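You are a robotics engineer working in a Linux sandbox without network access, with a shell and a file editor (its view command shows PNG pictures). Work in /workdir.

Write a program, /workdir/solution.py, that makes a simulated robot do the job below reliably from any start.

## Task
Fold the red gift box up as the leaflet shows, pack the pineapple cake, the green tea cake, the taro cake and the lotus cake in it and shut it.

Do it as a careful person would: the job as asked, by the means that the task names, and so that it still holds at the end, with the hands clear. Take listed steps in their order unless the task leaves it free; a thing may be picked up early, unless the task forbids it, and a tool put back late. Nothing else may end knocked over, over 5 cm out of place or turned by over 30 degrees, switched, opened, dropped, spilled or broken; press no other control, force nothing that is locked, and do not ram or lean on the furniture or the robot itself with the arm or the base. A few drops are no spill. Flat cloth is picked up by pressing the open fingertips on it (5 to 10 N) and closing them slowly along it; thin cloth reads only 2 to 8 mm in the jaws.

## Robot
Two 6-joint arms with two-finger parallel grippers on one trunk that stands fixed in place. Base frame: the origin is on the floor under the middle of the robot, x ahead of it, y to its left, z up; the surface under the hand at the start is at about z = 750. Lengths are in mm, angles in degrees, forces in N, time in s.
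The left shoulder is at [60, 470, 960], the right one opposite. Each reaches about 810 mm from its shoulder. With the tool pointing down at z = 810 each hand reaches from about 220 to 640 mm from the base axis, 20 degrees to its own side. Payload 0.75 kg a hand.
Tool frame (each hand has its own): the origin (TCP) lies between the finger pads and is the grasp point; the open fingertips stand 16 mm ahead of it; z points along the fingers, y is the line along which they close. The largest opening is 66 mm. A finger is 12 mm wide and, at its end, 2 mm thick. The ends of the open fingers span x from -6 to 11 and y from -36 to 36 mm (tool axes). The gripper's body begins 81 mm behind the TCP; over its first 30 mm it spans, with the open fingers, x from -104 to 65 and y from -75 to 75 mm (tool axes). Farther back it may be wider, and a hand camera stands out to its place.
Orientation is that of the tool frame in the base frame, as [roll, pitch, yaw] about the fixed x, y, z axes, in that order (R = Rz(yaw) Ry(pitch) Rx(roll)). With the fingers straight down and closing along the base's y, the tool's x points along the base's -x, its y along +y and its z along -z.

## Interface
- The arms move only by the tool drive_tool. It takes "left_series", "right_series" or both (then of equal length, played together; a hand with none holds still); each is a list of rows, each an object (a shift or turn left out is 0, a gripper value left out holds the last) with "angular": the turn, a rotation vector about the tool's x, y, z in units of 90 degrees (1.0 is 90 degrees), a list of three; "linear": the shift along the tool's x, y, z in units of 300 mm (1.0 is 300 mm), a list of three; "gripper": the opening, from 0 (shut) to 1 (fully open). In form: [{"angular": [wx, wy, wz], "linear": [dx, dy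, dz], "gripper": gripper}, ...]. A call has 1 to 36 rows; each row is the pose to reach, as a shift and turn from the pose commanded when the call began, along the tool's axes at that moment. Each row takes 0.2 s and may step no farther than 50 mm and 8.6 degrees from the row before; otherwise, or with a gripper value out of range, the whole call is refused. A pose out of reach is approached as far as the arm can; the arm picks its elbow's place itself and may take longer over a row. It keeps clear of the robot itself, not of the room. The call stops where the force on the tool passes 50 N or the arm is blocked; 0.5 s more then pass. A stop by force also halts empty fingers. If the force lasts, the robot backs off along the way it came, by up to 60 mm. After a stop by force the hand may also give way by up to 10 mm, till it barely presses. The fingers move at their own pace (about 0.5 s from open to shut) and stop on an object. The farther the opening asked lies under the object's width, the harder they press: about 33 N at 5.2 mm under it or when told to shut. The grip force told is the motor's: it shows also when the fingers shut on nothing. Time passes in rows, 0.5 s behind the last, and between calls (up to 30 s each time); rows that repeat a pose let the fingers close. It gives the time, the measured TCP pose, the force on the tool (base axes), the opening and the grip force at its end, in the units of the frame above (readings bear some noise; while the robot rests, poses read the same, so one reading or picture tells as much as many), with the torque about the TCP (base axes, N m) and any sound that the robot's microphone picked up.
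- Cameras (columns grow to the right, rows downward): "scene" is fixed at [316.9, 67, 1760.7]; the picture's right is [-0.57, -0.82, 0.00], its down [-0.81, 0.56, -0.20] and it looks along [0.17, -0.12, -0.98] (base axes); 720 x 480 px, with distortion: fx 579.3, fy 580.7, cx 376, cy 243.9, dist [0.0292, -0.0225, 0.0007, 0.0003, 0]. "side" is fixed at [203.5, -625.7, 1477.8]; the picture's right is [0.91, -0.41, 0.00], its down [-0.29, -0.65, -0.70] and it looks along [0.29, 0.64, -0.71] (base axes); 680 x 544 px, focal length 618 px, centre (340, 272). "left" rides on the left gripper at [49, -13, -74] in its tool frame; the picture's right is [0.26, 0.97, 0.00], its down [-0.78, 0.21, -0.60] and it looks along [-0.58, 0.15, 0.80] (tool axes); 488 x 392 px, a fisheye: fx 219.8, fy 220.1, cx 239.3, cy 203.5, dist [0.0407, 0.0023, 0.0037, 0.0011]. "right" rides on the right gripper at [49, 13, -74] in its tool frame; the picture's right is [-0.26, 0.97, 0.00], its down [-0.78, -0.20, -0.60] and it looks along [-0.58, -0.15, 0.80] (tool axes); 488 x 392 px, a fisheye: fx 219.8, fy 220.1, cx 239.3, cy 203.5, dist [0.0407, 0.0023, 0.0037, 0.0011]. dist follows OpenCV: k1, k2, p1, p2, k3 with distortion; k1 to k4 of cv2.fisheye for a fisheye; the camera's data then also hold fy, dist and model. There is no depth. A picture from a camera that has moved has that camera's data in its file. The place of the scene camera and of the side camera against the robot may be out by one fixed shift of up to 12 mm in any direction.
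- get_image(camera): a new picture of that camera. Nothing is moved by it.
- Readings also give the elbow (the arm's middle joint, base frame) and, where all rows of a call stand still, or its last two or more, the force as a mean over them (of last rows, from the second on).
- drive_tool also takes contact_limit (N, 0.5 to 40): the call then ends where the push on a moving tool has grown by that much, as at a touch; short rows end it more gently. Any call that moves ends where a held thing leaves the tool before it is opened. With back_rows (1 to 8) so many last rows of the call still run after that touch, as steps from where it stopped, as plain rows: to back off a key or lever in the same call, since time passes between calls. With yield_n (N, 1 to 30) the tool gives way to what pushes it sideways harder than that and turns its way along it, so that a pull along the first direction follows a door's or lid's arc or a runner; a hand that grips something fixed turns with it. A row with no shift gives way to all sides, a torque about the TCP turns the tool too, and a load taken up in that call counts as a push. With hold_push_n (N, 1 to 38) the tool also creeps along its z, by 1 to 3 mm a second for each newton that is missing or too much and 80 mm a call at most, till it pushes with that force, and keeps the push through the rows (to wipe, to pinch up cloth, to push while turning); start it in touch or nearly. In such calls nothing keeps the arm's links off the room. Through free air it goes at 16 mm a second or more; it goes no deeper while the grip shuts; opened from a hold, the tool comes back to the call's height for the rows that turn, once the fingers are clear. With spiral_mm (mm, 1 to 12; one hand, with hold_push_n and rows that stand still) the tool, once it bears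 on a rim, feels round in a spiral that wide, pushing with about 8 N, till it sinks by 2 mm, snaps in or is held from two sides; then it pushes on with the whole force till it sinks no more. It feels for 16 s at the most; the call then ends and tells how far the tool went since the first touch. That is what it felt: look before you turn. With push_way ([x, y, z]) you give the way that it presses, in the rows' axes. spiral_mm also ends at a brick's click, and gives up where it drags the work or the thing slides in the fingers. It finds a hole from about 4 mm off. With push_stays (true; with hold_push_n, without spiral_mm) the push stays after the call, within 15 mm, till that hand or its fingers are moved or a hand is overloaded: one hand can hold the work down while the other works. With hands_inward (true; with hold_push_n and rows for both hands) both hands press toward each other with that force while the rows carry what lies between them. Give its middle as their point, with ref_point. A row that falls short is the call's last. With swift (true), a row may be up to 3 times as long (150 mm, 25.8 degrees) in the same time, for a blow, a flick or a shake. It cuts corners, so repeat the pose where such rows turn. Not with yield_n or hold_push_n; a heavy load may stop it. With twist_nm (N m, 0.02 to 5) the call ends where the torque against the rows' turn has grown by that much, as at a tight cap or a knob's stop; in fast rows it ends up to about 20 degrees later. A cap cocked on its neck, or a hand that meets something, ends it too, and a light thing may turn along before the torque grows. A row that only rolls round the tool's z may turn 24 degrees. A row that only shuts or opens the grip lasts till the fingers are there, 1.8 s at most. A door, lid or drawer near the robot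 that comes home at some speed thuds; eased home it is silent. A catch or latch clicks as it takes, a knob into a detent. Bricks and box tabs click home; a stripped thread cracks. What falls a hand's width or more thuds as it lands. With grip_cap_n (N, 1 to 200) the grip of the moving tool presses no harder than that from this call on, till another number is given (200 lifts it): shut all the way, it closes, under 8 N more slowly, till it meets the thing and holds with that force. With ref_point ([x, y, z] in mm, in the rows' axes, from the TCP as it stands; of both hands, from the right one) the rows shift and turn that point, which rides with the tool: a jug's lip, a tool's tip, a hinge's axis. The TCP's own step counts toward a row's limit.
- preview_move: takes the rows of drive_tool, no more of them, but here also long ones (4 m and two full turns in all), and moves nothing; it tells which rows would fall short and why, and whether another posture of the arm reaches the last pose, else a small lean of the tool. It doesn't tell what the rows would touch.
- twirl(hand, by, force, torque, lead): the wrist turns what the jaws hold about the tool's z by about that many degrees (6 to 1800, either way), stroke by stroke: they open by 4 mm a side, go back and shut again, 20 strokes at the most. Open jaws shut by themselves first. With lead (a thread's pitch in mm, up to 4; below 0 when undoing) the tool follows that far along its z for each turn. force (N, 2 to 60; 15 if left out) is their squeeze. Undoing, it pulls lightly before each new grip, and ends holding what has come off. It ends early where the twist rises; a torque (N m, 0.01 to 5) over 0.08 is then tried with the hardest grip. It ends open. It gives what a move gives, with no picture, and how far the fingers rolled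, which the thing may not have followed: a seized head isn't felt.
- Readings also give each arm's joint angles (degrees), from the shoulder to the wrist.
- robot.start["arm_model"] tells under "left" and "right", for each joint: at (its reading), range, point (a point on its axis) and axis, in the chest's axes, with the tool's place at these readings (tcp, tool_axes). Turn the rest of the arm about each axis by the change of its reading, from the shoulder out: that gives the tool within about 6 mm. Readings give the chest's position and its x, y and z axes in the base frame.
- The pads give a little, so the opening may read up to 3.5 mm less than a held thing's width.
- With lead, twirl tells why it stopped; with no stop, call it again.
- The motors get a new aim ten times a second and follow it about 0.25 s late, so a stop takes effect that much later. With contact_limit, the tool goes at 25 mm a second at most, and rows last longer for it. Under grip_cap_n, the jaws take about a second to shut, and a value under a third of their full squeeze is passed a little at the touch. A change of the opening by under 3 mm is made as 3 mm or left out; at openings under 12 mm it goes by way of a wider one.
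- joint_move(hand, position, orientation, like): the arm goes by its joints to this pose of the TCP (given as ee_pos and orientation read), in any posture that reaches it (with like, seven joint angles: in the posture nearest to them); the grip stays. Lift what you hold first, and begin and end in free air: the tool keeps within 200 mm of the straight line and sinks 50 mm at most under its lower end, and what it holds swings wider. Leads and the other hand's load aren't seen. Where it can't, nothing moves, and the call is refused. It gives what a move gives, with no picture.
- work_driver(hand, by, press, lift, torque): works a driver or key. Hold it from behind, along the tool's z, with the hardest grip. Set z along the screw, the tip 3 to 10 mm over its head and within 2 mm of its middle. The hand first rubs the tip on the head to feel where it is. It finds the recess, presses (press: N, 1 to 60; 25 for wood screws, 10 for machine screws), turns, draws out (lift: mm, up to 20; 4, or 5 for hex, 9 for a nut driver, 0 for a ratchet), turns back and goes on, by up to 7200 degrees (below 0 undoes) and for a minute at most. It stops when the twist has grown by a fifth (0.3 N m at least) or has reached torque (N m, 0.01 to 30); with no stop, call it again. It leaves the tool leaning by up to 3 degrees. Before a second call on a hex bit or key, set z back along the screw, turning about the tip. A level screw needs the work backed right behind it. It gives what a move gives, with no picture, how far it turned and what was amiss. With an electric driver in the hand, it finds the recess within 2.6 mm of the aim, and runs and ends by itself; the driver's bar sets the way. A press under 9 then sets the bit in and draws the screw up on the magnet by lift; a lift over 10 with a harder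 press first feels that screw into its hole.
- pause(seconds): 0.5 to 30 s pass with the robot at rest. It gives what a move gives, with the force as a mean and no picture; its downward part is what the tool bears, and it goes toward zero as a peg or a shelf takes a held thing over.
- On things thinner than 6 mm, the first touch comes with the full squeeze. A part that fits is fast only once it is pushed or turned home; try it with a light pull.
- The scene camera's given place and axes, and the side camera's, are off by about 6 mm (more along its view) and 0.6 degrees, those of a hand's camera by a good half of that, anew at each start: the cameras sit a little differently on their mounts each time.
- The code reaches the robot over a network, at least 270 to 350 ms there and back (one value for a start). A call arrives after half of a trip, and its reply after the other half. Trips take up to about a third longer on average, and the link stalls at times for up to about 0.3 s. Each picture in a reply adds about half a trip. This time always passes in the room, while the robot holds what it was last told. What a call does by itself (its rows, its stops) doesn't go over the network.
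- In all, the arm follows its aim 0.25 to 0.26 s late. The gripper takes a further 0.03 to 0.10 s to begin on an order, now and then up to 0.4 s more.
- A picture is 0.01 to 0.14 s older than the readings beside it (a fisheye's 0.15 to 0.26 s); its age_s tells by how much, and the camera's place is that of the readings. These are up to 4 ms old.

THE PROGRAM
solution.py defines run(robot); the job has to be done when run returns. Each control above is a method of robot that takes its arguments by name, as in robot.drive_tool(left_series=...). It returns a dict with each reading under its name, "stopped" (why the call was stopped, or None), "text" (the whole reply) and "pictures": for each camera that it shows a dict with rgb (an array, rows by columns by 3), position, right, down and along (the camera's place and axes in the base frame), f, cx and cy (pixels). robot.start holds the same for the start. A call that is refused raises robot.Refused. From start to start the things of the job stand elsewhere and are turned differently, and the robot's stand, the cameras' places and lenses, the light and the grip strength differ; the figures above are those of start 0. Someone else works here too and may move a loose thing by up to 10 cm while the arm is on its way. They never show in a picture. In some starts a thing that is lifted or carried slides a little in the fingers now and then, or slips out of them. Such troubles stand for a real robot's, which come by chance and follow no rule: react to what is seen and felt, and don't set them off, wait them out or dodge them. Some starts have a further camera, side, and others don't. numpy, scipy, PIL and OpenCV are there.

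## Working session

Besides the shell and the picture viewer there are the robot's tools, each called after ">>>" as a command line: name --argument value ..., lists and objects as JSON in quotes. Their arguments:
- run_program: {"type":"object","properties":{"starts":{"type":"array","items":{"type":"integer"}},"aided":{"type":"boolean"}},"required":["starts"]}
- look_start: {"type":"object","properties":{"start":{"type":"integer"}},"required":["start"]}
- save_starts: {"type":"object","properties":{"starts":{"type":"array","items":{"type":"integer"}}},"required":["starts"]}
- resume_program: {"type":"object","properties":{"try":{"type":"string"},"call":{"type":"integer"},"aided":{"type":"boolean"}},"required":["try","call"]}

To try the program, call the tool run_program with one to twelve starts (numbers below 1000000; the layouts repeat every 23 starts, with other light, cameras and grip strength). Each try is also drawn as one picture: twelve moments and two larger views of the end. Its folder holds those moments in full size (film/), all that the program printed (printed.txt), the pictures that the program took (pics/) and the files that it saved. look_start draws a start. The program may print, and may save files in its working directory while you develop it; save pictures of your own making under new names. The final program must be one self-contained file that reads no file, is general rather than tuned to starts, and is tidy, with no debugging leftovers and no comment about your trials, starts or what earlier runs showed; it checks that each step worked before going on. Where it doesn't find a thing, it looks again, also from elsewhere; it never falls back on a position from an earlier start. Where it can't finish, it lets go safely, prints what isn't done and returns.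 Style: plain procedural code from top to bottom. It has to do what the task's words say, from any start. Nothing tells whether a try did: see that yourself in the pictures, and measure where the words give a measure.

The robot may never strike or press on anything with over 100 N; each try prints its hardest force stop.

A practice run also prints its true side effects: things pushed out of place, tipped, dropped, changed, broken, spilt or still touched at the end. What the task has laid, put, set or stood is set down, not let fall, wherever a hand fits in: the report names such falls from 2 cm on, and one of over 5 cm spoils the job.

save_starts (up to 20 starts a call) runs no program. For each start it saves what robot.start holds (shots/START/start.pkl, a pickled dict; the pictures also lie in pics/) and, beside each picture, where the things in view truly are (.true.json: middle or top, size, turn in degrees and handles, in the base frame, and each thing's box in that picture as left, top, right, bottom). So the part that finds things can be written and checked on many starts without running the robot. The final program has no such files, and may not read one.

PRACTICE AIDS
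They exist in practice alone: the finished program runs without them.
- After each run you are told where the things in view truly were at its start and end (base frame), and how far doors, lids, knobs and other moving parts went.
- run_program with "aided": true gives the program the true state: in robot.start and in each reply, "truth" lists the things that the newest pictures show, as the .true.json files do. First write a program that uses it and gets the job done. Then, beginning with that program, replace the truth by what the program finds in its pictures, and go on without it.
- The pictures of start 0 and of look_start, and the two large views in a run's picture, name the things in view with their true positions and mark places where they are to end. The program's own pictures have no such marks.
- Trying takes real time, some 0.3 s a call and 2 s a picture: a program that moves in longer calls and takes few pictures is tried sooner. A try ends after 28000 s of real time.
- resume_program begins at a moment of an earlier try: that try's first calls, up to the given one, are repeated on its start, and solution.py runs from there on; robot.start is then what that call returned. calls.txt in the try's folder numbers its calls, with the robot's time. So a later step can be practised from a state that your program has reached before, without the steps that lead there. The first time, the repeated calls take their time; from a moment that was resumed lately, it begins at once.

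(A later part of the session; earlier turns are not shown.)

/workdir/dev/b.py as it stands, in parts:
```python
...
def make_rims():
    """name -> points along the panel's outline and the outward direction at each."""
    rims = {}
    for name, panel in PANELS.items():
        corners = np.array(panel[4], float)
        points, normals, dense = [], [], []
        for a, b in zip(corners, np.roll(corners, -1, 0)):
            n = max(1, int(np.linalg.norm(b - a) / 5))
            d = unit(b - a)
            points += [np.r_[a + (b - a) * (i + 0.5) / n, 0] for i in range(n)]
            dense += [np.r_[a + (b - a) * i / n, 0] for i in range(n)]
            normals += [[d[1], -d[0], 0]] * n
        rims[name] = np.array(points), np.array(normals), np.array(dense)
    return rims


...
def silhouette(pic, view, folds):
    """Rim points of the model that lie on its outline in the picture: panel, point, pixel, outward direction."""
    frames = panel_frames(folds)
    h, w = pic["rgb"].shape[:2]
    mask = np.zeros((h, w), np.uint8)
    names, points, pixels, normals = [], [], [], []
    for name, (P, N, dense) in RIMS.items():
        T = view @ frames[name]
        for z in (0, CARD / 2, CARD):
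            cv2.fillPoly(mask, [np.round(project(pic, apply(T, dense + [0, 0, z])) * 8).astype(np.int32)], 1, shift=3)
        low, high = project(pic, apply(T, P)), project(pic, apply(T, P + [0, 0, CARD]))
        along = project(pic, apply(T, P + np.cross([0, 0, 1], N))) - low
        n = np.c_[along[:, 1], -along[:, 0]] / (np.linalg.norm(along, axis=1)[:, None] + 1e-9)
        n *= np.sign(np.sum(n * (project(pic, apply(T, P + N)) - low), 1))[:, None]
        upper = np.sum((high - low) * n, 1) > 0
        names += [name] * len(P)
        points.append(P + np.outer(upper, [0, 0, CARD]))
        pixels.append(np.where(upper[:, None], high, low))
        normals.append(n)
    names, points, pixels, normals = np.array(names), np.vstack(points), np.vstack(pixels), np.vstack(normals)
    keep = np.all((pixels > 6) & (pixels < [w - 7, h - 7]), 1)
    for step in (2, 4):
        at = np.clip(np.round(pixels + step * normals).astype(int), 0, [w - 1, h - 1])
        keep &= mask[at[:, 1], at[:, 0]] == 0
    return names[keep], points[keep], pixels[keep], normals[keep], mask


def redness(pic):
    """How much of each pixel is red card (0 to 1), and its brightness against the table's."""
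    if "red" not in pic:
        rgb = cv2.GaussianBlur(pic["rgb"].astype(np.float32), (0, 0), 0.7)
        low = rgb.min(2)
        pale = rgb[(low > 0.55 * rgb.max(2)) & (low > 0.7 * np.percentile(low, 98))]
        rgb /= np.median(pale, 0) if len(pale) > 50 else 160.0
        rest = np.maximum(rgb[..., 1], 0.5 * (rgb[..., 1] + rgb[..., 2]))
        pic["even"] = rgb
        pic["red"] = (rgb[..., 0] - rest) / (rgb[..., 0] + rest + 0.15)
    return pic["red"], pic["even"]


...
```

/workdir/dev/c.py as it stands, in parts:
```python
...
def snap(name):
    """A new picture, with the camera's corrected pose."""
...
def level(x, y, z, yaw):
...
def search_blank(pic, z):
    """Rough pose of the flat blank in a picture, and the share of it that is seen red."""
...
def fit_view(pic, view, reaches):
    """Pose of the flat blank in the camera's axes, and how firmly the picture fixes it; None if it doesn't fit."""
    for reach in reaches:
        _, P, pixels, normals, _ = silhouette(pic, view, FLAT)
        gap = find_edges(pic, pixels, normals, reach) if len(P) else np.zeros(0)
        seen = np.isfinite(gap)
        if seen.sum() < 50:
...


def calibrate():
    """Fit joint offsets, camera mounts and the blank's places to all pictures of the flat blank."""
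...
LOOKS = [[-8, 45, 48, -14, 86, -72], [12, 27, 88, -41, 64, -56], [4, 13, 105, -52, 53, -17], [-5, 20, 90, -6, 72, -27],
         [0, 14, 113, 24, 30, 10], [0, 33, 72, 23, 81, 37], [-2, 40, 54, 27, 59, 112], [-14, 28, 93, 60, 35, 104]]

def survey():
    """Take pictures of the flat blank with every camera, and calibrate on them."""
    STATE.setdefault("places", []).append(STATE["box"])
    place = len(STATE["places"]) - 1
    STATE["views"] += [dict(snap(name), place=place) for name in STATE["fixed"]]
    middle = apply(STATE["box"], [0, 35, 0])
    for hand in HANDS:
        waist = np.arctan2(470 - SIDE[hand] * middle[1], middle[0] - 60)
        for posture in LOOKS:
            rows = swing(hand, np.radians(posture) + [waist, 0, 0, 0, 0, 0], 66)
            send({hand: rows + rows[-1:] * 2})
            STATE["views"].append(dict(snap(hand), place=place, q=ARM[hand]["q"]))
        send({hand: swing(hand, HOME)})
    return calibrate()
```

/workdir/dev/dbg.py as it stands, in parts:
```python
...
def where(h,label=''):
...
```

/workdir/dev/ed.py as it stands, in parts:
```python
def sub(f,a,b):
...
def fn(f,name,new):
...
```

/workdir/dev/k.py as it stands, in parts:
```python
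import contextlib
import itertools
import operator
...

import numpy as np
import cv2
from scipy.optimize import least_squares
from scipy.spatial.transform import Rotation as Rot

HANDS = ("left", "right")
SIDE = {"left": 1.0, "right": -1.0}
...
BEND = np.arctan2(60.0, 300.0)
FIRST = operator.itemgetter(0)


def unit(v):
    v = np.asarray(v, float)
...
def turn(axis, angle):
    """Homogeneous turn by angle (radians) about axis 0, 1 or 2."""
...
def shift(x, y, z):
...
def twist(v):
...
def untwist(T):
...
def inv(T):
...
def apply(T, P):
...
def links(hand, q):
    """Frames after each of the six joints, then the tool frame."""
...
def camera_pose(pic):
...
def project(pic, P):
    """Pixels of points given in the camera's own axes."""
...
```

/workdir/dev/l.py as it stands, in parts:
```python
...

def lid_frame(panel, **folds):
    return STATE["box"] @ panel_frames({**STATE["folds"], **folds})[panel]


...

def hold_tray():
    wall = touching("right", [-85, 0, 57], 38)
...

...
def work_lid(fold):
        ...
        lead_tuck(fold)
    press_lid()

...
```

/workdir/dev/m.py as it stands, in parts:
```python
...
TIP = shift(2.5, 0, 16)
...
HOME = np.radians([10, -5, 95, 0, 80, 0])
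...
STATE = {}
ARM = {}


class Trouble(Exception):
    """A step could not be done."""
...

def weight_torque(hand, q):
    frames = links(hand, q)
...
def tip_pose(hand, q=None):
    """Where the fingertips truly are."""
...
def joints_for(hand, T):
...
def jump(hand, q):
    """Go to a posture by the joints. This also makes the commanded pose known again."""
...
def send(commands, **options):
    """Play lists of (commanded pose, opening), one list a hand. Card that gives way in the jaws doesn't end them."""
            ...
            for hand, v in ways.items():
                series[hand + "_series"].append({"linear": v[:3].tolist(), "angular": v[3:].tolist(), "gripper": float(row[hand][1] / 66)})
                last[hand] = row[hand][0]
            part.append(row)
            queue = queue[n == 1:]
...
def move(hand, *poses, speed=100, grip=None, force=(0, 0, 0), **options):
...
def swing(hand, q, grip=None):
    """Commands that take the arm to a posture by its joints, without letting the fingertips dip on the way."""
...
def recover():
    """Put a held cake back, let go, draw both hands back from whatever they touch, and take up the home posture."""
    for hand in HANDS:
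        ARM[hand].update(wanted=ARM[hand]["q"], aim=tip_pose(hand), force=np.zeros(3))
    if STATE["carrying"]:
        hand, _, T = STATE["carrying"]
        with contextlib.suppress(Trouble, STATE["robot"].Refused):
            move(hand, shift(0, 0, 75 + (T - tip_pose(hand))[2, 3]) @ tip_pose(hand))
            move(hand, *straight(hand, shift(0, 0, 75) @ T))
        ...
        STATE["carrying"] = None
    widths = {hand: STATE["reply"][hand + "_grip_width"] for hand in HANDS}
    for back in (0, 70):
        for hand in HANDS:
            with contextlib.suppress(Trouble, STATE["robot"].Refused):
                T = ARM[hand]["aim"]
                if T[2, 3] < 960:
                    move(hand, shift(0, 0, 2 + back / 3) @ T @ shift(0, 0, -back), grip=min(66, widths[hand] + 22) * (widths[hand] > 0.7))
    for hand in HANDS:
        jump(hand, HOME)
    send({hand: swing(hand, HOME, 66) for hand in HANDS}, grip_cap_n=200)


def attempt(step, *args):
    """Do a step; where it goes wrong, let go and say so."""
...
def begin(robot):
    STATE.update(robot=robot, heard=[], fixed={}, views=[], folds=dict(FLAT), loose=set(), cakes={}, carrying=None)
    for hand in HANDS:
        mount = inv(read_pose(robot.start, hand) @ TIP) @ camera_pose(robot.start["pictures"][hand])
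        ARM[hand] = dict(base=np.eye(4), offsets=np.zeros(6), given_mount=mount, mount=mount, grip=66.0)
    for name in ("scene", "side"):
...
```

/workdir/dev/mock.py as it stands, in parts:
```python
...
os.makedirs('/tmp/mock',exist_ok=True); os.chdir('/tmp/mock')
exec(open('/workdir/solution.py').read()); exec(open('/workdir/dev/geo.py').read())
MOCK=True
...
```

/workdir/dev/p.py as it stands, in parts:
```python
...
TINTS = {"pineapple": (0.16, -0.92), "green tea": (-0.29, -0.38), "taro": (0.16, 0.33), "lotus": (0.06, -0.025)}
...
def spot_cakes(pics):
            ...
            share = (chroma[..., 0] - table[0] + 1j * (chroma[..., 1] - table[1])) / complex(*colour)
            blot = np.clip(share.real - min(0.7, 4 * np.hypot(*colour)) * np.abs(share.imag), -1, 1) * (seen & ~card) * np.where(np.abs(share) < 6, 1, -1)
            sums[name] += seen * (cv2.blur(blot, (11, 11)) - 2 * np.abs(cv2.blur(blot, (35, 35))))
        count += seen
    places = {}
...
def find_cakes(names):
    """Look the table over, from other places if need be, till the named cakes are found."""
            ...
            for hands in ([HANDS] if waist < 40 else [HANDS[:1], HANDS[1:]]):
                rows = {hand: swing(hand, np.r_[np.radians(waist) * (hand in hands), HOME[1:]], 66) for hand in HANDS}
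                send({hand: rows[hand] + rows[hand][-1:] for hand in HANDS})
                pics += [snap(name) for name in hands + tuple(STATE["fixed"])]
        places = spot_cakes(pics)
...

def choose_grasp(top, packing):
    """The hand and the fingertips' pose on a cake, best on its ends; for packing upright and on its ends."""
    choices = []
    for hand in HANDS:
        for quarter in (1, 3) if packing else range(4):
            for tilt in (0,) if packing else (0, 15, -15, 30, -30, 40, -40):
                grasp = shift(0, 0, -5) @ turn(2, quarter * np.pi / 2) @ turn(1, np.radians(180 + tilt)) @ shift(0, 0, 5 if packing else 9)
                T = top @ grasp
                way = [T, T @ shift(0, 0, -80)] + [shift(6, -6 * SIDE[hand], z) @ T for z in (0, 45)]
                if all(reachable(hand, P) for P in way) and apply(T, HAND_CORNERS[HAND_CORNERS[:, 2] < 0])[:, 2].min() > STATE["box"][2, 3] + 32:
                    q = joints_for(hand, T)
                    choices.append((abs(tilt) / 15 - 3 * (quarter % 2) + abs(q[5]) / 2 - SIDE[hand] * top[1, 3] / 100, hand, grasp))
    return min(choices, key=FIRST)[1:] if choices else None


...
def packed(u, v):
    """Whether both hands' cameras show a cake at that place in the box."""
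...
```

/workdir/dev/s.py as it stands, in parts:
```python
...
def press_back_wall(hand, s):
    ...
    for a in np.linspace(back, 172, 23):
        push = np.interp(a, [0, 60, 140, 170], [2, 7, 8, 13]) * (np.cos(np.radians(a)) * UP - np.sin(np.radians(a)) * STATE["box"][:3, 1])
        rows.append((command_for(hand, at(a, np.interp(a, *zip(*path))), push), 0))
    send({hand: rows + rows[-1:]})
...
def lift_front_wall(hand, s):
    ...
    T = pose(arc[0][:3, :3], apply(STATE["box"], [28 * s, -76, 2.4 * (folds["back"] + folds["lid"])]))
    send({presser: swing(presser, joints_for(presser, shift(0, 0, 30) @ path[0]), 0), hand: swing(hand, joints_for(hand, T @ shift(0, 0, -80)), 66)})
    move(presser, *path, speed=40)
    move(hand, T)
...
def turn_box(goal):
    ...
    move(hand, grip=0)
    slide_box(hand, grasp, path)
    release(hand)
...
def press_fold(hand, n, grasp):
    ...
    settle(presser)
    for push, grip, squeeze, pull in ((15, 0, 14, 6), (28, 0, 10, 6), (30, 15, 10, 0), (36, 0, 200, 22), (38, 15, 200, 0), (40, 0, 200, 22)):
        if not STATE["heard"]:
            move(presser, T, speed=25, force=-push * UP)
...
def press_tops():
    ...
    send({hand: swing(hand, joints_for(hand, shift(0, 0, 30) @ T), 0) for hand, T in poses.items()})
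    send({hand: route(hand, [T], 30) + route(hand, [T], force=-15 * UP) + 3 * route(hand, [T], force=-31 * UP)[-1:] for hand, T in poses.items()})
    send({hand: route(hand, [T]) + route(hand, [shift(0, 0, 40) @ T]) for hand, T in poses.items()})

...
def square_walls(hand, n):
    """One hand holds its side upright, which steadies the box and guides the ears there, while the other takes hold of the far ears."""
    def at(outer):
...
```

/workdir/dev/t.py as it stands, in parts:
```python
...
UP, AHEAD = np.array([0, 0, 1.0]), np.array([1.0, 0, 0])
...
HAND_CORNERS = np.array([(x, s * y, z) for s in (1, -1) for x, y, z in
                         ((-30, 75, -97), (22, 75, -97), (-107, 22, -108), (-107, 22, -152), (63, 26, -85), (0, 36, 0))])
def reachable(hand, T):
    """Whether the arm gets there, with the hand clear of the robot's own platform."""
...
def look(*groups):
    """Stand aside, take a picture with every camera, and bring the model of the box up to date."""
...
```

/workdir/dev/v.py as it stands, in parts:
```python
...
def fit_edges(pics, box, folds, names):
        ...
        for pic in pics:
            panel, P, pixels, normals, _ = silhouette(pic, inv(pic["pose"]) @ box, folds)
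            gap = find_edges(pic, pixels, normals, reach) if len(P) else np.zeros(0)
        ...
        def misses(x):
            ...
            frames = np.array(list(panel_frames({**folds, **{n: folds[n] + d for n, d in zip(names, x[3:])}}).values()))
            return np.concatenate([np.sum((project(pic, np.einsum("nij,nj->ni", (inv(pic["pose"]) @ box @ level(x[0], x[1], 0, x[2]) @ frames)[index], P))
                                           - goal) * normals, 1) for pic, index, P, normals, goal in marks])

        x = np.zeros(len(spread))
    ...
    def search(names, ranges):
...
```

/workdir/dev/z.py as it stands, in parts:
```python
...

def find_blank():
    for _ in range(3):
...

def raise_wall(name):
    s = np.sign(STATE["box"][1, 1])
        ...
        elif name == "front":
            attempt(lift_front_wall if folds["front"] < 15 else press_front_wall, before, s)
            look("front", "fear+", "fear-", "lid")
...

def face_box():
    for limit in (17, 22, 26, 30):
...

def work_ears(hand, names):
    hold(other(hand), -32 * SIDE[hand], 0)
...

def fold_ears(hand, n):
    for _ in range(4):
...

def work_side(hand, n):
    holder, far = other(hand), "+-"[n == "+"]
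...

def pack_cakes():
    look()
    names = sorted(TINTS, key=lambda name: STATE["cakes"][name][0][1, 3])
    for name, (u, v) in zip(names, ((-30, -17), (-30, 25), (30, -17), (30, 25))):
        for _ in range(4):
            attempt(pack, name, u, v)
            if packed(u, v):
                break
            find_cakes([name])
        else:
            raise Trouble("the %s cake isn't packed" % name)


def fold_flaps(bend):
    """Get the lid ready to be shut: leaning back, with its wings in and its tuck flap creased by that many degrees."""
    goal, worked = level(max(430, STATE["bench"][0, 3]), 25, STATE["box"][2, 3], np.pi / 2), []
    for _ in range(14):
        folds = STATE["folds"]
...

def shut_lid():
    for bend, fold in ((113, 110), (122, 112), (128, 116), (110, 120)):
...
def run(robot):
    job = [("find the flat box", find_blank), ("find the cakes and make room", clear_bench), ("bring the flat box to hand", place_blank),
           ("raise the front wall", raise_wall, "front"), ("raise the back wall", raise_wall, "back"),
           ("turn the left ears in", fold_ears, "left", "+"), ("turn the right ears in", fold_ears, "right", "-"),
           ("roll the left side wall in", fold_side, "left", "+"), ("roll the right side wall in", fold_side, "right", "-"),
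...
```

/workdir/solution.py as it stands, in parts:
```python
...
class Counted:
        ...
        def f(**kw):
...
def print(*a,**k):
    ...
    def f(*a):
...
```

```bash
cd /workdir/dev && cat > fin1.py <<'EOF'
from ed import *
import re
def doc(f,name,text):
    p='/workdir/dev/'+f; s=open(p).read()
    m=re.search(r'^def %s\(.*\):\n'%name,s,re.M); assert m,(f,name)
    assert not s[m.end():].lstrip().startswith('"""'),(f,name)
    open(p,'w').write(s[:m.end()]+'    """%s"""\n'%text+s[m.end():])

# k
sub('k.py','import contextlib\n','''"""Fold the red gift box from its flat blank, pack the four cakes in it and shut it.

The flat blank first serves as the target on which cameras and arms are calibrated. From then on a model of the box (its place and
the angle of every crease) is fitted to new pictures after each step, and a step is repeated till the pictures show it done.
Poses are 4 x 4 matrices in the base frame. Lengths are in mm, forces in N, fold angles in degrees and joint angles in radians.
"""
import contextlib
''')
sub('k.py','import numpy as np\nimport cv2\n','import cv2\nimport numpy as np\n')
sub('k.py','FIRST = operator.itemgetter(0)\n','FIRST = operator.itemgetter(0)\n\n\n# ---------------------------------------------------------------- geometry')
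sub('k.py','geometry\n\ndef unit','geometry\n\ndef unit')
doc('k.py','twist','Pose from a shift and a rotation vector.')
# b
sub('b.py','pixels[keep], normals[keep], mask','pixels[keep], normals[keep]')
sub('b.py','''"""name -> points along the panel's outline and the outward direction at each."""''','''"""name -> points along the panel's outline, the outward direction at each, and the outline as a fine polygon."""''')
sub('b.py','''"""How much of each pixel is red card (0 to 1), and its brightness against the table's."""''','''"""How red each pixel is (0 to 1), and its colour against the table's."""''')
sub('c.py','_, P, pixels, normals, _ = silhouette','_, P, pixels, normals = silhouette')
sub('v.py','panel, P, pixels, normals, _ = silhouette','panel, P, pixels, normals = silhouette')
# m
doc('m.py','weight_torque',"The torque that the arm's own weight puts on each joint.")
doc('m.py','joints_for','The joint readings at which the fingertips truly are at T.')
doc('m.py','note',"Keep a reply, and refine its rounded joint angles by the tool's position.")
doc('m.py','move','Take one hand through fingertip poses, pushing with a force; with no pose it stays where it is.')
doc('m.py','begin',"Start from the cameras' given places, and bring both arms to the home posture.")
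sub('m.py','''                series[hand + "_series"].append({"linear": v[:3].tolist(), "angular": v[3:].tolist(), "gripper": float(row[hand][1] / 66)})
                last[hand] = row[hand][0]
''','''                last[hand], grip = row[hand]
                series[hand + "_series"].append({"linear": v[:3].tolist(), "angular": v[3:].tolist(), "gripper": float(grip / 66)})
''')
sub('m.py','''    widths = {hand: STATE["reply"][hand + "_grip_width"] for hand in HANDS}
    for back in (0, 70):
        for hand in HANDS:
            with contextlib.suppress(Trouble, STATE["robot"].Refused):
                T = ARM[hand]["aim"]
                if T[2, 3] < 960:
                    move(hand, shift(0, 0, 2 + back / 3) @ T @ shift(0, 0, -back), grip=min(66, widths[hand] + 22) * (widths[hand] > 0.7))
    for hand in HANDS:
        jump(hand, HOME)
    send({hand: swing(hand, HOME, 66) for hand in HANDS}, grip_cap_n=200)
''','''    widths = {hand: STATE["reply"][hand + "_grip_width"] for hand in HANDS}
    for back, hand in itertools.product((0, 70), HANDS):
        T, grip = ARM[hand]["aim"], min(66, widths[hand] + 22) * (widths[hand] > 0.7)
        if T[2, 3] < 960:
            with regardless:
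                move(hand, shift(0, 0, 2 + back / 3) @ T @ shift(0, 0, -back), grip=grip)
    for hand in HANDS:
        with regardless:
            jump(hand, HOME)
    with regardless:
        send({hand: swing(hand, HOME, 66) for hand in HANDS}, grip_cap_n=200)
''')
sub('m.py','''        with contextlib.suppress(Trouble, STATE["robot"].Refused):
            move(hand, shift(0, 0, 75''','''        with regardless:
            move(hand, shift(0, 0, 75''')
sub('m.py','''take up the home posture."""
''','''take up the home posture."""
    regardless = contextlib.suppress(Trouble, STATE["robot"].Refused)
''')
sub('m.py','fixed={}, views=[], folds','fixed={}, folds')
# c
doc('c.py','level','A level pose, turned by yaw (radians) about the vertical.')
fn('c.py','calibrate','''
def calibrate(pics):
    """Fit joint offsets, camera mounts and the blank's place to pictures of the flat blank; gives how many of each hand's agree."""
    rigid = np.r_[1, 1, 1, np.radians([1, 1, 1])]
    spreads = {"blank": np.array([30, 30, 30, 0.1])}
    for hand in HANDS:
        spreads[hand, "offsets"] = np.radians([1.5, 0.7, 1, 3, 3, 2])
        spreads[hand, "mount"] = rigid * [3, 3, 3, 0.5, 0.5, 0.3]
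        spreads[hand, "base"] = rigid * [1.5, 1.5, 1.5, 0.25, 0.25, 0.1]
    spreads.update({name: rigid * [8, 8, 12, 0.7, 0.7, 0.7] for name in STATE["fixed"]})
    cuts = np.cumsum([len(v) for v in spreads.values()])

    def unpack(x):
        return {key: part * spreads[key] for key, part in zip(spreads, np.split(x, cuts[:-1]))}

    def base(p, hand):
        return shift(60, 470 * SIDE[hand], 900) @ twist(p[hand, "base"]) @ shift(-60, -470 * SIDE[hand], -900)

    def camera(p, pic):
        name = pic["name"]
        if name not in HANDS:
            return camera_pose(pic) @ twist(p[name])
        return (base(p, name) @ links(name, pic["q"] + p[name, "offsets"])[6] @ TIP @ twist(p[name, "mount"])
                @ ARM[name]["given_mount"])

    def expected(p, pic):
        return inv(camera(p, pic)) @ STATE["box"] @ level(*p["blank"])

    def misfit(x, fits):
        p = unpack(x)
        return np.concatenate([x] + [root @ untwist(inv(view) @ expected(p, pic)) for pic, view, root in fits])

    x = np.zeros(cuts[-1])
    for wide in (True, False):
        fits, p = [], unpack(x)
        for pic in pics:
            reaches = (36, 30, 24, 18, 12, 8, 5, 3) if wide and pic["name"] in HANDS else (10, 6, 3, 3)
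            fit = fit_view(pic, expected(p, pic), reaches)
            if fit:
                doubt = 0.3 * np.linalg.inv(fit[1]) + np.diag((rigid * [0.4, 0.4, 0.4, 0.08, 0.08, 0.08]) ** 2)
                fits.append((pic, fit[0], np.linalg.cholesky(np.linalg.inv(doubt)).T))
        result = least_squares(misfit, x, args=(fits,), loss="soft_l1", f_scale=2.5, max_nfev=12)
        x = result.x
    p = unpack(x)
    for hand, arm in ARM.items():
        arm.update(base=base(p, hand), offsets=p[hand, "offsets"], mount=twist(p[hand, "mount"]) @ arm["given_mount"])
        arm["aim"] = tip_pose(hand, arm["wanted"])
    STATE["fixed"].update({pic["name"]: camera(p, pic) for pic in pics if pic["name"] not in HANDS})
    STATE["box"] = STATE["box"] @ level(*p["blank"])
    good = np.abs(result.fun[len(x):].reshape(-1, 6)).max(1) < 5
    return [sum(ok for ok, fit in zip(good, fits) if fit[0]["name"] == hand) for hand in HANDS]
''')
fn('c.py','survey','''
def survey():
    """Take pictures of the flat blank with every camera, and calibrate on them."""
    pics = [snap(name) for name in STATE["fixed"]]
    middle = apply(STATE["box"], [0, 35, 0])
    for hand in HANDS:
        waist = np.arctan2(470 - SIDE[hand] * middle[1], middle[0] - 60)
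        for posture in LOOKS:
            rows = swing(hand, np.radians(posture) + [waist, 0, 0, 0, 0, 0], 66)
            send({hand: rows + rows[-1:] * 2})
            pics.append(dict(snap(hand), q=ARM[hand]["q"]))
        send({hand: swing(hand, HOME)})
    return calibrate(pics)


def turn_waists(angle, hands=HANDS):
    """In the home posture, turn the named arms inward by an angle in degrees; any other points straight ahead."""
    rows = {hand: swing(hand, np.r_[np.radians(angle) * (hand in hands), HOME[1:]], 66) for hand in HANDS}
    send({hand: rows[hand] + rows[hand][-1:] for hand in HANDS})
''')
sub('p.py','''                rows = {hand: swing(hand, np.r_[np.radians(waist) * (hand in hands), HOME[1:]], 66) for hand in HANDS}
                send({hand: rows[hand] + rows[hand][-1:] for hand in HANDS})
''','''                turn_waists(waist, hands)
''')
# v
sub('v.py','''            return np.concatenate([np.sum((project(pic, np.einsum("nij,nj->ni", (inv(pic["pose"]) @ box @ level(x[0], x[1], 0, x[2]) @ frames)[index], P))
                                           - goal) * normals, 1) for pic, index, P, normals, goal in marks])
''','''            frames, gaps = box @ level(x[0], x[1], 0, x[2]) @ frames, []
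            for pic, index, P, normals, goal in marks:
                points = np.einsum("nij,nj->ni", (inv(pic["pose"]) @ frames)[index], P)
                gaps.append(np.sum((project(pic, points) - goal) * normals, 1))
            return np.concatenate(gaps)
''')
# t
doc('t.py','axes','Tool axes with the fingers along z, and x as near to the given direction as it can be.')
doc('t.py','tool',"A fingertip pose from its place and axes in the box's frame.")
# s
doc('s.py','let_go','Ease off the push, then lift the hand.')
doc('s.py','press_front_wall','Crease a front wall that is already off the table right over, so that it stays up.')
doc('s.py','slide_box','Slide the box, held by a wall, through poses on the table.')
doc('s.py','release','Open the fingers and draw them back along their length.')
sub('s.py','''        push = np.interp(a, [0, 60, 140, 170], [2, 7, 8, 13]) * (np.cos(np.radians(a)) * UP - np.sin(np.radians(a)) * STATE["box"][:3, 1])
''','''        way = np.cos(np.radians(a)) * UP - np.sin(np.radians(a)) * STATE["box"][:3, 1]
        push = np.interp(a, [0, 60, 140, 170], [2, 7, 8, 13]) * way
''')
sub('s.py','''@ path[0]), 0), hand: swing''','''@ path[0]), 0),
          hand: swing''')
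sub('s.py','''    for push, grip, squeeze, pull in ((15, 0, 14, 6), (28, 0, 10, 6), (30, 15, 10, 0), (36, 0, 200, 22), (38, 15, 200, 0), (40, 0, 200, 22)):''',
'''    for push, grip, squeeze, pull in ((15, 0, 14, 6), (28, 0, 10, 6), (30, 15, 10, 0),
                                      (36, 0, 200, 22), (38, 15, 200, 0), (40, 0, 200, 22)):''')
sub('s.py','''force=-31 * UP)[-1:] for hand''','''force=-31 * UP)[-1:]
          for hand''')
sub('s.py','''"""One hand holds its side upright, which steadies the box and guides the ears there, while the other takes hold of the far ears."""''',
 '''"""One hand holds its side upright, which steadies the box and guides the ears there, while the other takes the far ears."""''')
# p
sub('p.py','''            blot = np.clip(share.real - min(0.7, 4 * np.hypot(*colour)) * np.abs(share.imag), -1, 1) * (seen & ~card) * np.where(np.abs(share) < 6, 1, -1)
''','''            blot = np.clip(share.real - min(0.7, 4 * np.hypot(*colour)) * np.abs(share.imag), -1, 1)
            blot = blot * (seen & ~card) * np.where(np.abs(share) < 6, 1, -1)
''')
fn('p.py','choose_grasp','''
def choose_grasp(top, packing):
    """The hand and the fingertips' pose on a cake, best on its ends; for packing upright and on its ends."""
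    quarters, tilts, depth = ((1, 3), (0,), 5) if packing else (range(4), (0, 15, -15, 30, -30, 40, -40), 9)
    body, choices = HAND_CORNERS[HAND_CORNERS[:, 2] < 0], []
    for hand, quarter, tilt in itertools.product(HANDS, quarters, tilts):
        grasp = shift(0, 0, -5) @ turn(2, quarter * np.pi / 2) @ turn(1, np.radians(180 + tilt)) @ shift(0, 0, depth)
        T = top @ grasp
        way = [T, T @ shift(0, 0, -80)] + [shift(6, -6 * SIDE[hand], z) @ T for z in (0, 45)]
        if all(reachable(hand, P) for P in way) and apply(T, body)[:, 2].min() > STATE["box"][2, 3] + 32:
            wrist = abs(joints_for(hand, T)[5])
            choices.append((abs(tilt) / 15 - 3 * (quarter % 2) + wrist / 2 - SIDE[hand] * top[1, 3] / 100, hand, grasp))
    return min(choices, key=FIRST)[1:] if choices else None
''')
# l
doc('l.py','lid_frame',"Where a panel lies, with the given folds in place of the present ones.")
doc('l.py','hold_tray',"Press the right hand's fingertips on the top of the right side wall.")
doc('l.py','press_lid','The right hand takes the lid over from the left and presses it down, feeling whether it gives.')
# z
fn('z.py','find_blank','''
NOMINAL_TABLE = 750.0


def find_blank():
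    """Find the flat blank and calibrate on it; failing that, swing the arms out of the view, and at last look with the hands."""
    for waist, cameras in ((10, STATE["fixed"]), (-30, STATE["fixed"]), (35, HANDS)):
        turn_waists(waist)
        STATE["box"] = max((search_blank(snap(name), NOMINAL_TABLE) for name in cameras), key=FIRST)[1]
        if min(survey()) >= 4:
            return
        begin(STATE["robot"])
    raise Trouble("the flat box isn't found")
''')
doc('z.py','raise_wall','Work on the front or back wall till it stays up by itself.')
doc('z.py','face_box','Bring the box to the folding place, if it is not there.')
doc('z.py','work_ears',"One hand holds the box down while the other folds its side's ears.")
doc('z.py','fold_ears',"Work on a side's ears till both stay in.")
doc('z.py','work_side','Take a side one stage on from how it lies: off the table, up against the ears, or rolled over them and latched.')
doc('z.py','shut_lid','Tuck the lid in and press it down; while it comes up again, crease its flap anew and try once more.')
doc('z.py','run','Do the steps of the job in order, and say what is left where one of them fails.')
fn('z.py','pack_cakes','''
def pack_cakes():
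    """Pack the cakes in the task's order, each in the half of the box that is nearer to it."""
    look()
    from_right = sorted(TINTS, key=lambda name: STATE["cakes"][name][0][1, 3])
    rows = {-30: [-17, 25], 30: [-17, 25]}
    for name in TINTS:
        u = -30 if name in from_right[:2] else 30
        v = rows[u].pop(0)
        for _ in range(4):
            attempt(pack, name, u, v)
            if packed(u, v):
                break
            find_cakes([name])
        else:
            raise Trouble("the %s cake isn't packed" % name)
''')
sub('z.py','''clear_bench), ("bring the flat box to hand", place_blank),
''','''clear_bench),
           ("bring the flat box to hand", place_blank),
''')
EOF
PYTHONPATH=. python3 fin1.py && cat mock.py | head -60; cat e24.py; cat e12.py
```

```text
import os,sys
os.makedirs('/tmp/mock',exist_ok=True); os.chdir('/tmp/mock')
exec(open('/workdir/solution.py').read()); exec(open('/workdir/dev/geo.py').read())
MOCK=True
class Mock:
    start={}; n=0; Refused=KeyError
    def drive_tool(s,**k): return {'stopped':None,'text':''}
    pause=drive_tool
def note(r):
    for h in HANDS: ARM[h]['q']=ARM[h]['wanted']; r[h+'_contact_force']=[0,0,0]; r[h+'_finger_force']=3; r[h+'_grip_width']=max(8,ARM[h]['grip'])
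    STATE['reply']=r
    return r
_send=send; _cf=command_for; _Q={}; _ims=[]
def command_for(h,T,f):
    C=_cf(h,T,f); _Q[C.tobytes()]=ARM[h]['wanted']; return C
def send(commands,**o):
    n=max(map(len,commands.values())); worst={}
    for i in sorted(set(range(0,n,2))|{n-1}):
        S={}
        for h in HANDS:
            if h in commands: C,g=commands[h][min(i,len(commands[h])-1)]; S[h]=arm_solids(h,_Q[C.tobytes()],g)
            else: S[h]=arm_solids(h,ARM[h]['wanted'],ARM[h]['grip'])
        res={'hands':(gap(S['left'],S['right']),10)}
        for h in commands:
            res['plat '+h]=(gap(S[h],PLAT),25)
            body=[s for s in S[h] if not s[0].startswith('fing')]
            res['table '+h]=(min((round(apply(T,s[0])[:,2].min()-STATE['box'][2,3]),k) for k,T,s in body),26)
            res['box '+h]=(gap(body,box_solids(STATE['folds'])),5)
            if any(f.name in('look','go') for f in traceback.extract_stack()): res['fing '+h]=(gap(S[h],box_solids(STATE['folds'])),10)
        for k,(g,lim) in res.items():
            if g[0]<lim and g<worst.get(k,(1e9,)): worst[k]=g+(f'{i+1}/{n}',)
    if worst: print('  WARN',[f'{f.name}:{f.lineno}' for f in traceback.extract_stack()[1:-1] if f.name not in('move',)],worst)
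    _send(commands,**o)
log=print; checkpoint=lambda n:0; where=lambda *a:0
def peek(l,*a):
    if 'v' in sys.argv: print(l,*[np.degrees(ARM[h]['q']).round() for h in HANDS])
    if l in sys.argv:
        S=sum((arm_solids(h,ARM[h]['wanted'],ARM[h]['grip']) for h in HANDS),[])+box_solids(STATE['folds'])
        _ims.append(np.hstack([draw(S,e) for e in ([0,0,1],[0,-1,.25],[1,.1,.3])]))
try: main(Mock()); print('mock ok')
except Exception: print(traceback.format_exc()[-900:])
if _ims: cv2.imwrite('/workdir/v/mock.png',np.vstack(_ims))
def main(robot):
    restore(robot,'081_start16/109'); STATE['robot']=robot; F=STATE['folds']; F.update(FLAT)
    _n=note
    def step(f,*a,**k):
        STATE['folds'].update(k); STATE['heard']=[]
        try: f(*a)
        except Trouble as e: print('TROUBLE',f.__name__,e,[x.name for x in traceback.extract_tb(e.__traceback__)][1:])
        look()
    step(raise_lid,'left'); step(raise_lid,'left',lid=5); step(lift_front_wall,'right',1,lid=15); step(lift_front_wall,'right',1,lid=32); step(press_front_wall,'right',1,front=25)
    step(press_back_wall,'left',1,front=80,lid=15); step(press_back_wall,'left',1,lid=30)
    step(face_box,back=79,lid=-45,**{e:-33 for e in('fear+','fear-','bear+','bear-')})
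    for h,n in zip(HANDS,'+-'): step(work_ears,h,['fear'+n,'bear'+n])
    for h,n in zip(HANDS,'+-'):
        step(work_side,h,n); step(work_side,h,n,**{'inner'+n:14}); step(work_side,h,n,**{'inner'+n:36}); step(work_side,h,n,**{'inner'+n:66}); step(work_side,h,n,**{'inner'+n:42,'outer'+n:46})
        step(work_side,h,n,**{'inner'+n:65,'outer'+n:46,'top'+n:35})
    step(press_tops)
    step(bring,level(430,25,STATE['box'][2,3],np.pi/2))
    step(work_wing,'left','wing+'); step(work_wing,'right','wing-'); step(turn_tuck,(0,221,68),(-53,113),(-30,60)); step(work_lid,110)
def main(robot):
    real_run(Counted(robot))
```

```bash
cd /workdir/dev && cat > fin2.py <<'EOF'
from ed import *
sub('m.py','ARM = {}\n','ARM = {hand: {} for hand in HANDS}\n')
sub('m.py','ARM[hand] = dict(base','ARM[hand].update(base')
EOF
PYTHONPATH=. python3 fin2.py; ./chk.sh; cat > fin.sh <<'EOF'
#!/bin/bash
cd /workdir/dev; cat k.py b.py m.py c.py v.py t.py s.py p.py l.py z.py > ../solution.py; python3 -m py_compile ../solution.py; python3 lint.py; awk 'length>135{print FILENAME":"FNR": "length}' k.py b.py m.py c.py v.py t.py s.py p.py l.py z.py; wc -l ../solution.py; md5sum ../solution.py
EOF
chmod +x fin.sh; ./fin.sh; sed -n 1,32p ../solution.py; grep -n "^# ---" -B3 -A3 ../solution.py | head -90; python3 - <<'EOF'
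import ast
t=ast.parse(open('/workdir/solution.py').read())
print([f.name for f in t.body if isinstance(f,ast.FunctionDef) and not ast.get_docstring(f)])
EOF
grep -n "print\|open(" ../solution.py
```

```text
undefined set() unused set()
undefined set() unused set()
1931 ../solution.py
1956dc0b98965ad10e6c4ff30f0a48fb  ../solution.py
"""Fold the red gift box from its flat blank, pack the four cakes in it and shut it.

The flat blank first serves as the target on which cameras and arms are calibrated. From then on a model of the box (its place and
the angle of every crease) is fitted to new pictures after each step, and a step is repeated till the pictures show it done.
Poses are 4 x 4 matrices in the base frame. Lengths are in mm, forces in N, fold angles in degrees and joint angles in radians.
"""
import contextlib
import itertools
import operator
import re

import cv2
import numpy as np
from scipy.optimize import least_squares
from scipy.spatial.transform import Rotation as Rot

HANDS = ("left", "right")
SIDE = {"left": 1.0, "right": -1.0}
UPPER, FORE, WRIST = np.hypot(60.0, 300.0), 300.0, 199.7
BEND = np.arctan2(60.0, 300.0)
FIRST = operator.itemgetter(0)


# ---------------------------------------------------------------- geometry

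def unit(v):
    v = np.asarray(v, float)
    return v / np.linalg.norm(v)


def turn(axis, angle):
    """Homogeneous turn by angle (radians) about axis 0, 1 or 2."""
21-FIRST = operator.itemgetter(0)
22-
23-
24:# ---------------------------------------------------------------- geometry
25-
26-def unit(v):
27-    v = np.asarray(v, float)
--
128-    return np.stack([pic["cx"] + pic["f"] * a, pic["cy"] + pic.get("fy", pic["f"]) * b], -1)
129-
130-
131:# ---------------------------------------------------------------- the box
132-
133-def mirrored(half):
134-    return half + [(-u, v) for u, v in half[::-1]]
--
251-    return np.where(good[rows, best], steps[6:-6][best] + np.clip(fine, -0.5, 0.5), np.nan)
252-
253-
254:# ---------------------------------------------------------------- moving the arms
255-
256-TIP = shift(2.5, 0, 16)
257-MASSES = [(1, 0.79, [20, 0, 226]), (2, 0.32, [0, 0, 106]), (3, 0.41, [0, 0, 251]), (4, 0.12, [0, 0, 47]),
--
479-        jump(hand, HOME)
480-
481-
482:# ---------------------------------------------------------------- seeing
483-
484-def snap(name):
485-    """A new picture, with the camera's corrected pose."""
--
726-    return fit[0]
727-
728-
729:# ---------------------------------------------------------------- placing the hands
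730-
731-UP, AHEAD = np.array([0, 0, 1.0]), np.array([1.0, 0, 0])
732-
--
916-    STATE["box"] = level(places[best].real, places[best].imag, start[2, 3], np.angle(facings[best])) @ inv(MIDDLE)
917-
918-
919:# ---------------------------------------------------------------- folding
920-
921-def other(hand):
922-    return HANDS[hand == "left"]
--
1345-    move(hand, ARM[hand]["aim"] @ shift(0, 0, -65), grip_cap_n=200)
1346-
1347-
1348:# ---------------------------------------------------------------- the cakes
1349-
1350-FACES = [(54.0, 33.0, 22.0), (54.0, 22.0, 33.0), (33.0, 22.0, 54.0)]
1351-
--
1580-    return True
1581-
1582-
1583:# ---------------------------------------------------------------- the lid
1584-
1585-def lid_frame(panel, **folds):
1586-    """Where a panel lies, with the given folds in place of the present ones."""
--
1708-    STATE["folds"].update(lid=90, tuck=90)
1709-
1710-
1711:# ---------------------------------------------------------------- the job
1712-
1713-NOMINAL_TABLE = 750.0
1714-
['unit', 'shift', 'pose', 'untwist', 'inv', 'apply', 'read_pose', 'read_joints', 'camera_pose', 'mirrored', 'blend', 'stand_aside', 'on_table', 'other', 'step_back']
464:        print("%s: %s" % (step.__name__, why))
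1929:        print("Not done: %s." % "; ".join(map(FIRST, job)))
1931:        print("The box is folded, packed and shut.")
```

>>> run_program --starts '[1087,1088,1089,1090,1091,1092,1093,1094,1095,1096,1097,1098]'

```text
start 1087: the program ran to its end; ended at 1209 s after 595 calls; force stops 0; side effects: none; picture: runs/202_start1087/film.png
truly, at the start (base frame, mm): red gift box middle [400.0, -163.0, 755.0], turned -56.0 degrees; pineapple cake middle [513.0, 206.0, 764.0], turned 11.0 degrees; red gift box inside top [403.0, -161.0, 756.0], turned -56.0 degrees; green tea cake middle [588.0, 127.0, 764.0], turned -1.0 degrees; taro cake middle [369.0, -386.0, 764.0], turned -53.0 degrees; lotus cake middle [606.0, -351.0, 764.0], turned 29.0 degrees; red gift box right front ear middle [395.0, -297.0, 755.0], turned to -0.0 degrees (shut 90.0, open 0.0); red gift box right wall top middle [481.0, -283.0, 755.0], turned to 0.0 degrees (shut 90.0, open 0.0); red gift box right outer wall middle [464.0, -259.0, 755.0], turned to -0.0 degrees (shut 90.0, open 0.0); red gift box right inner wall middle [497.0, -308.0, 755.0], turned to 0.0 degrees (shut 90.0, open 0.0); red gift box front wall middle [333.0, -208.0, 755.0], turned to 0.0 degrees (shut 90.0, open 0.0); red gift box left inner wall middle [302.0, -19.0, 755.0], turned to 0.0 degrees (shut 90.0, open 0.0); red gift box left wall top middle [318.0, -43.0, 755.0], turned to 0.0 degrees (shut 90.0, open 0.0); red gift box left back ear middle [404.0, -29.0, 755.0], turned to 0.0 degrees (shut 90.0, open 0.0); red gift box right back ear middle [526.0, -209.0, 755.0], turned to 0.0 degrees (shut 90.0, open 0.0); red gift box left outer wall middle [335.0, -68.0, 755.0], turned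 to -0.0 degrees (shut 90.0, open 0.0)
truly, at the end (base frame, mm): red gift box right wall top middle [417.0, 114.0, 808.0], turned to 93.3 degrees (shut 90.0, open 0.0); red gift box left wall top middle [418.0, -56.0, 808.0], turned to 93.1 degrees (shut 90.0, open 0.0); red gift box right outer wall middle [417.0, 118.0, 782.0], turned to 89.5 degrees (shut 90.0, open 0.0); red gift box right lid wing middle [417.0, 106.0, 786.0], turned to 88.8 degrees (shut 90.0, open 0.0); red gift box right inner wall middle [417.0, 110.0, 782.0], turned to 85.9 degrees (shut 90.0, open 0.0); red gift box left outer wall middle [418.0, -60.0, 782.0], turned to 89.5 degrees (shut 90.0, open 0.0); red gift box left lid wing middle [417.0, -48.0, 786.0], turned to 88.8 degrees (shut 90.0, open 0.0); red gift box left inner wall middle [418.0, -52.0, 782.0], turned to 86.1 degrees (shut 90.0, open 0.0); red gift box lid middle [417.0, 29.0, 806.0], turned to 91.5 degrees (shut 90.0, open 0.0); red gift box back wall middle [364.0, 29.0, 782.0], turned to 91.0 degrees (shut 90.0, open 0.0); red gift box front wall middle [472.0, 29.0, 781.0], turned to 89.4 degrees (shut 90.0, open 0.0); leaflet middle [810.0, -169.0, 886.0], turned -95.0 degrees
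truly, parts that move: red gift box right front ear turns from 90 (shut) to 0 (open) degrees: -0 at the start, -41.1 to 155.2 on the way, 89.4 at the end; red gift box right wall top turns from 90 (shut) to 0 (open) degrees: 0 at the start, -3.4 to 94.8 on the way, 93.3 at the end; red gift box right outer wall turns from 90 (shut) to 0 (open) degrees: -0 at the start, -0 to 90.5 on the way, 89.5 at the end; red gift box right inner wall turns from 90 (shut) to 0 (open) degrees: 0 at the start, -0.1 to 124.2 on the way, 85.9 at the end; red gift box front wall turns from 90 (shut) to 0 (open) degrees: 0 at the start, 0 to 151.2 on the way, 89.4 at the end; red gift box left inner wall turns from 90 (shut) to 0 (open) degrees: 0 at the start, -0.4 to 117.1 on the way, 86.1 at the end; red gift box left wall top turns from 90 (shut) to 0 (open) degrees: 0 at the start, -2.5 to 95.1 on the way, 93.1 at the end; red gift box left back ear turns from 90 (shut) to 0 (open) degrees: 0 at the start, -34 to 161.8 on the way, 89.5 at the end
The box is folded, packed and shut.

start 1088: the program ran to its end; ended at 1231 s after 581 calls; force stops 0; side effects: none; picture: runs/202_start1088/film.png
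truly, at the start (base frame, mm): red gift box middle [410.0, 58.0, 753.0], turned -169.0 degrees; pineapple cake middle [373.0, 391.0, 762.0], turned -165.0 degrees; red gift box inside top [411.0, 54.0, 754.0], turned -169.0 degrees; green tea cake middle [296.0, 235.0, 762.0], turned 136.0 degrees; taro cake middle [631.0, -230.0, 762.0], turned 42.0 degrees; lotus cake middle [379.0, -290.0, 762.0], turned -42.0 degrees; red gift box right front ear middle [289.0, 116.0, 753.0], turned to -0.0 degrees (shut 90.0, open 0.0); red gift box front wall middle [396.0, 137.0, 753.0], turned to 0.0 degrees (shut 90.0, open 0.0); red gift box right outer wall middle [297.0, 37.0, 753.0], turned to -0.0 degrees (shut 90.0, open 0.0); red gift box right wall top middle [268.0, 31.0, 753.0], turned to -0.0 degrees (shut 90.0, open 0.0); red gift box right back ear middle [319.0, -40.0, 753.0], turned to 0.0 degrees (shut 90.0, open 0.0); red gift box right lid wing middle [346.0, -118.0, 753.0], turned to 0.0 degrees (shut 90.0, open 0.0); red gift box right inner wall middle [239.0, 26.0, 753.0], turned to -0.0 degrees (shut 90.0, open 0.0); red gift box left front ear middle [502.0, 156.0, 753.0], turned to -0.0 degrees (shut 90.0, open 0.0); red gift box back wall middle [425.0, -21.0, 753.0], turned to -0.0 degrees (shut 90.0, open 0.0); red gift box lid middle [440.0, -99.0, 753.0], turned to -0.0 degrees (shut 90.0, open 0.0)
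truly, at the end (base frame, mm): red gift box right wall top middle [424.0, 109.0, 805.0], turned to 92.5 degrees (shut 90.0, open 0.0); red gift box left wall top middle [421.0, -61.0, 805.0], turned to 92.7 degrees (shut 90.0, open 0.0); red gift box right outer wall middle [424.0, 113.0, 779.0], turned to 89.5 degrees (shut 90.0, open 0.0); red gift box right lid wing middle [423.0, 101.0, 784.0], turned to 88.8 degrees (shut 90.0, open 0.0); red gift box left outer wall middle [421.0, -65.0, 779.0], turned to 89.5 degrees (shut 90.0, open 0.0); red gift box left lid wing middle [420.0, -53.0, 784.0], turned to 88.8 degrees (shut 90.0, open 0.0); red gift box right inner wall middle [424.0, 105.0, 779.0], turned to 86.7 degrees (shut 90.0, open 0.0); red gift box left inner wall middle [421.0, -57.0, 779.0], turned to 86.5 degrees (shut 90.0, open 0.0); red gift box lid middle [422.0, 24.0, 803.0], turned to 91.5 degrees (shut 90.0, open 0.0); red gift box back wall middle [369.0, 25.0, 779.0], turned to 91.1 degrees (shut 90.0, open 0.0); red gift box front wall middle [476.0, 23.0, 779.0], turned to 89.4 degrees (shut 90.0, open 0.0)
truly, parts that move: red gift box right front ear turns from 90 (shut) to 0 (open) degrees: -0 at the start, -42.5 to 156.4 on the way, 89.5 at the end; red gift box front wall turns from 90 (shut) to 0 (open) degrees: 0 at the start, 0 to 151.7 on the way, 89.4 at the end; red gift box right outer wall turns from 90 (shut) to 0 (open) degrees: -0 at the start, -0 to 90.6 on the way, 89.5 at the end; red gift box right wall top turns from 90 (shut) to 0 (open) degrees: -0 at the start, -7.1 to 94.2 on the way, 92.5 at the end; red gift box right back ear turns from 90 (shut) to 0 (open) degrees: 0 at the start, -34.2 to 163.1 on the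 way, 89.5 at the end; red gift box right lid wing turns from 90 (shut) to 0 (open) degrees: 0 at the start, 0 to 96.3 on the way, 88.8 at the end; red gift box right inner wall turns from 90 (shut) to 0 (open) degrees: -0 at the start, -0 to 131 on the way, 86.7 at the end; red gift box left front ear turns from 90 (shut) to 0 (open) degrees: -0 at the start, -42.5 to 154.2 on the way, 89.5 at the end
The box is folded, packed and shut.

start 1089: the program ran to its end; ended at 1267 s after 623 calls; force stops 0; side effects: none; picture: runs/202_start1089/film.png
truly, at the start (base frame, mm): red gift box middle [376.0, -95.0, 750.0], turned -3.0 degrees; pineapple cake middle [340.0, 262.0, 760.0], turned 91.0 degrees; red gift box inside top [376.0, -91.0, 752.0], turned -3.0 degrees; green tea cake middle [547.0, 113.0, 760.0], turned 47.0 degrees; taro cake middle [385.0, -346.0, 760.0], turned -118.0 degrees; lotus cake middle [495.0, -254.0, 760.0], turned 103.0 degrees; red gift box lid middle [383.0, 64.0, 750.0], turned to -0.0 degrees (shut 90.0, open 0.0); red gift box left lid wing middle [287.0, 69.0, 750.0], turned to 0.0 degrees (shut 90.0, open 0.0); red gift box back wall middle [380.0, -15.0, 750.0], turned to -0.0 degrees (shut 90.0, open 0.0); red gift box tuck flap middle [386.0, 139.0, 750.0], turned to -0.0 degrees (shut 90.0, open 0.0); red gift box left back ear middle [271.0, -12.0, 750.0], turned to 0.0 degrees (shut 90.0, open 0.0); red gift box right lid wing middle [479.0, 61.0, 750.0], turned to 0.0 degrees (shut 90.0, open 0.0); red gift box right back ear middle [488.0, -21.0, 750.0], turned to 0.0 degrees (shut 90.0, open 0.0); red gift box right front ear middle [481.0, -179.0, 750.0], turned to -0.0 degrees (shut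 90.0, open 0.0); red gift box left outer wall middle [261.0, -90.0, 750.0], turned to -0.0 degrees (shut 90.0, open 0.0); red gift box front wall middle [373.0, -176.0, 750.0], turned to 0.0 degrees (shut 90.0, open 0.0)
truly, at the end (base frame, mm): red gift box left wall top middle [431.0, -60.0, 803.0], turned to 93.0 degrees (shut 90.0, open 0.0); red gift box right wall top middle [430.0, 111.0, 803.0], turned to 92.7 degrees (shut 90.0, open 0.0); red gift box left outer wall middle [431.0, -63.0, 777.0], turned to 89.5 degrees (shut 90.0, open 0.0); red gift box left lid wing middle [430.0, -52.0, 782.0], turned to 88.8 degrees (shut 90.0, open 0.0); red gift box left inner wall middle [431.0, -56.0, 777.0], turned to 86.2 degrees (shut 90.0, open 0.0); red gift box right outer wall middle [430.0, 114.0, 777.0], turned to 89.5 degrees (shut 90.0, open 0.0); red gift box right lid wing middle [430.0, 103.0, 782.0], turned to 88.8 degrees (shut 90.0, open 0.0); red gift box right inner wall middle [430.0, 107.0, 777.0], turned to 86.6 degrees (shut 90.0, open 0.0); red gift box lid middle [430.0, 25.0, 801.0], turned to 91.5 degrees (shut 90.0, open 0.0); red gift box back wall middle [377.0, 25.0, 777.0], turned to 91.0 degrees (shut 90.0, open 0.0); red gift box front wall middle [485.0, 26.0, 776.0], turned to 89.3 degrees (shut 90.0, open 0.0); leaflet middle [723.0, -156.0, 881.0], turned -107.0 degrees
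truly, parts that move: red gift box lid turns from 90 (shut) to 0 (open) degrees: -0 at the start, -93.4 to 91.5 on the way, 91.5 at the end; red gift box left lid wing turns from 90 (shut) to 0 (open) degrees: 0 at the start, 0 to 91.1 on the way, 88.8 at the end; red gift box back wall turns from 90 (shut) to 0 (open) degrees: -0 at the start, -1.4 to 154.3 on the way, 91 at the end; red gift box tuck flap turns from 90 (shut) to 0 (open) degrees: -0 at the start, -1.5 to 108.7 on the way, 88 at the end; red gift box left back ear turns from 90 (shut) to 0 (open) degrees: 0 at the start, -29.7 to 162.1 on the way, 89.5 at the end; red gift box right lid wing turns from 90 (shut) to 0 (open) degrees: 0 at the start, 0 to 90.4 on the way, 88.8 at the end; red gift box right back ear turns from 90 (shut) to 0 (open) degrees: 0 at the start, -51.9 to 164.6 on the way, 89.5 at the end; red gift box right front ear turns from 90 (shut) to 0 (open) degrees: -0 at the start, -42.8 to 155.3 on the way, 89.4 at the end
The box is folded, packed and shut.

start 1090: the program ran to its end; ended at 1181 s after 590 calls; force stops 0; side effects: none; picture: runs/202_start1090/film.png
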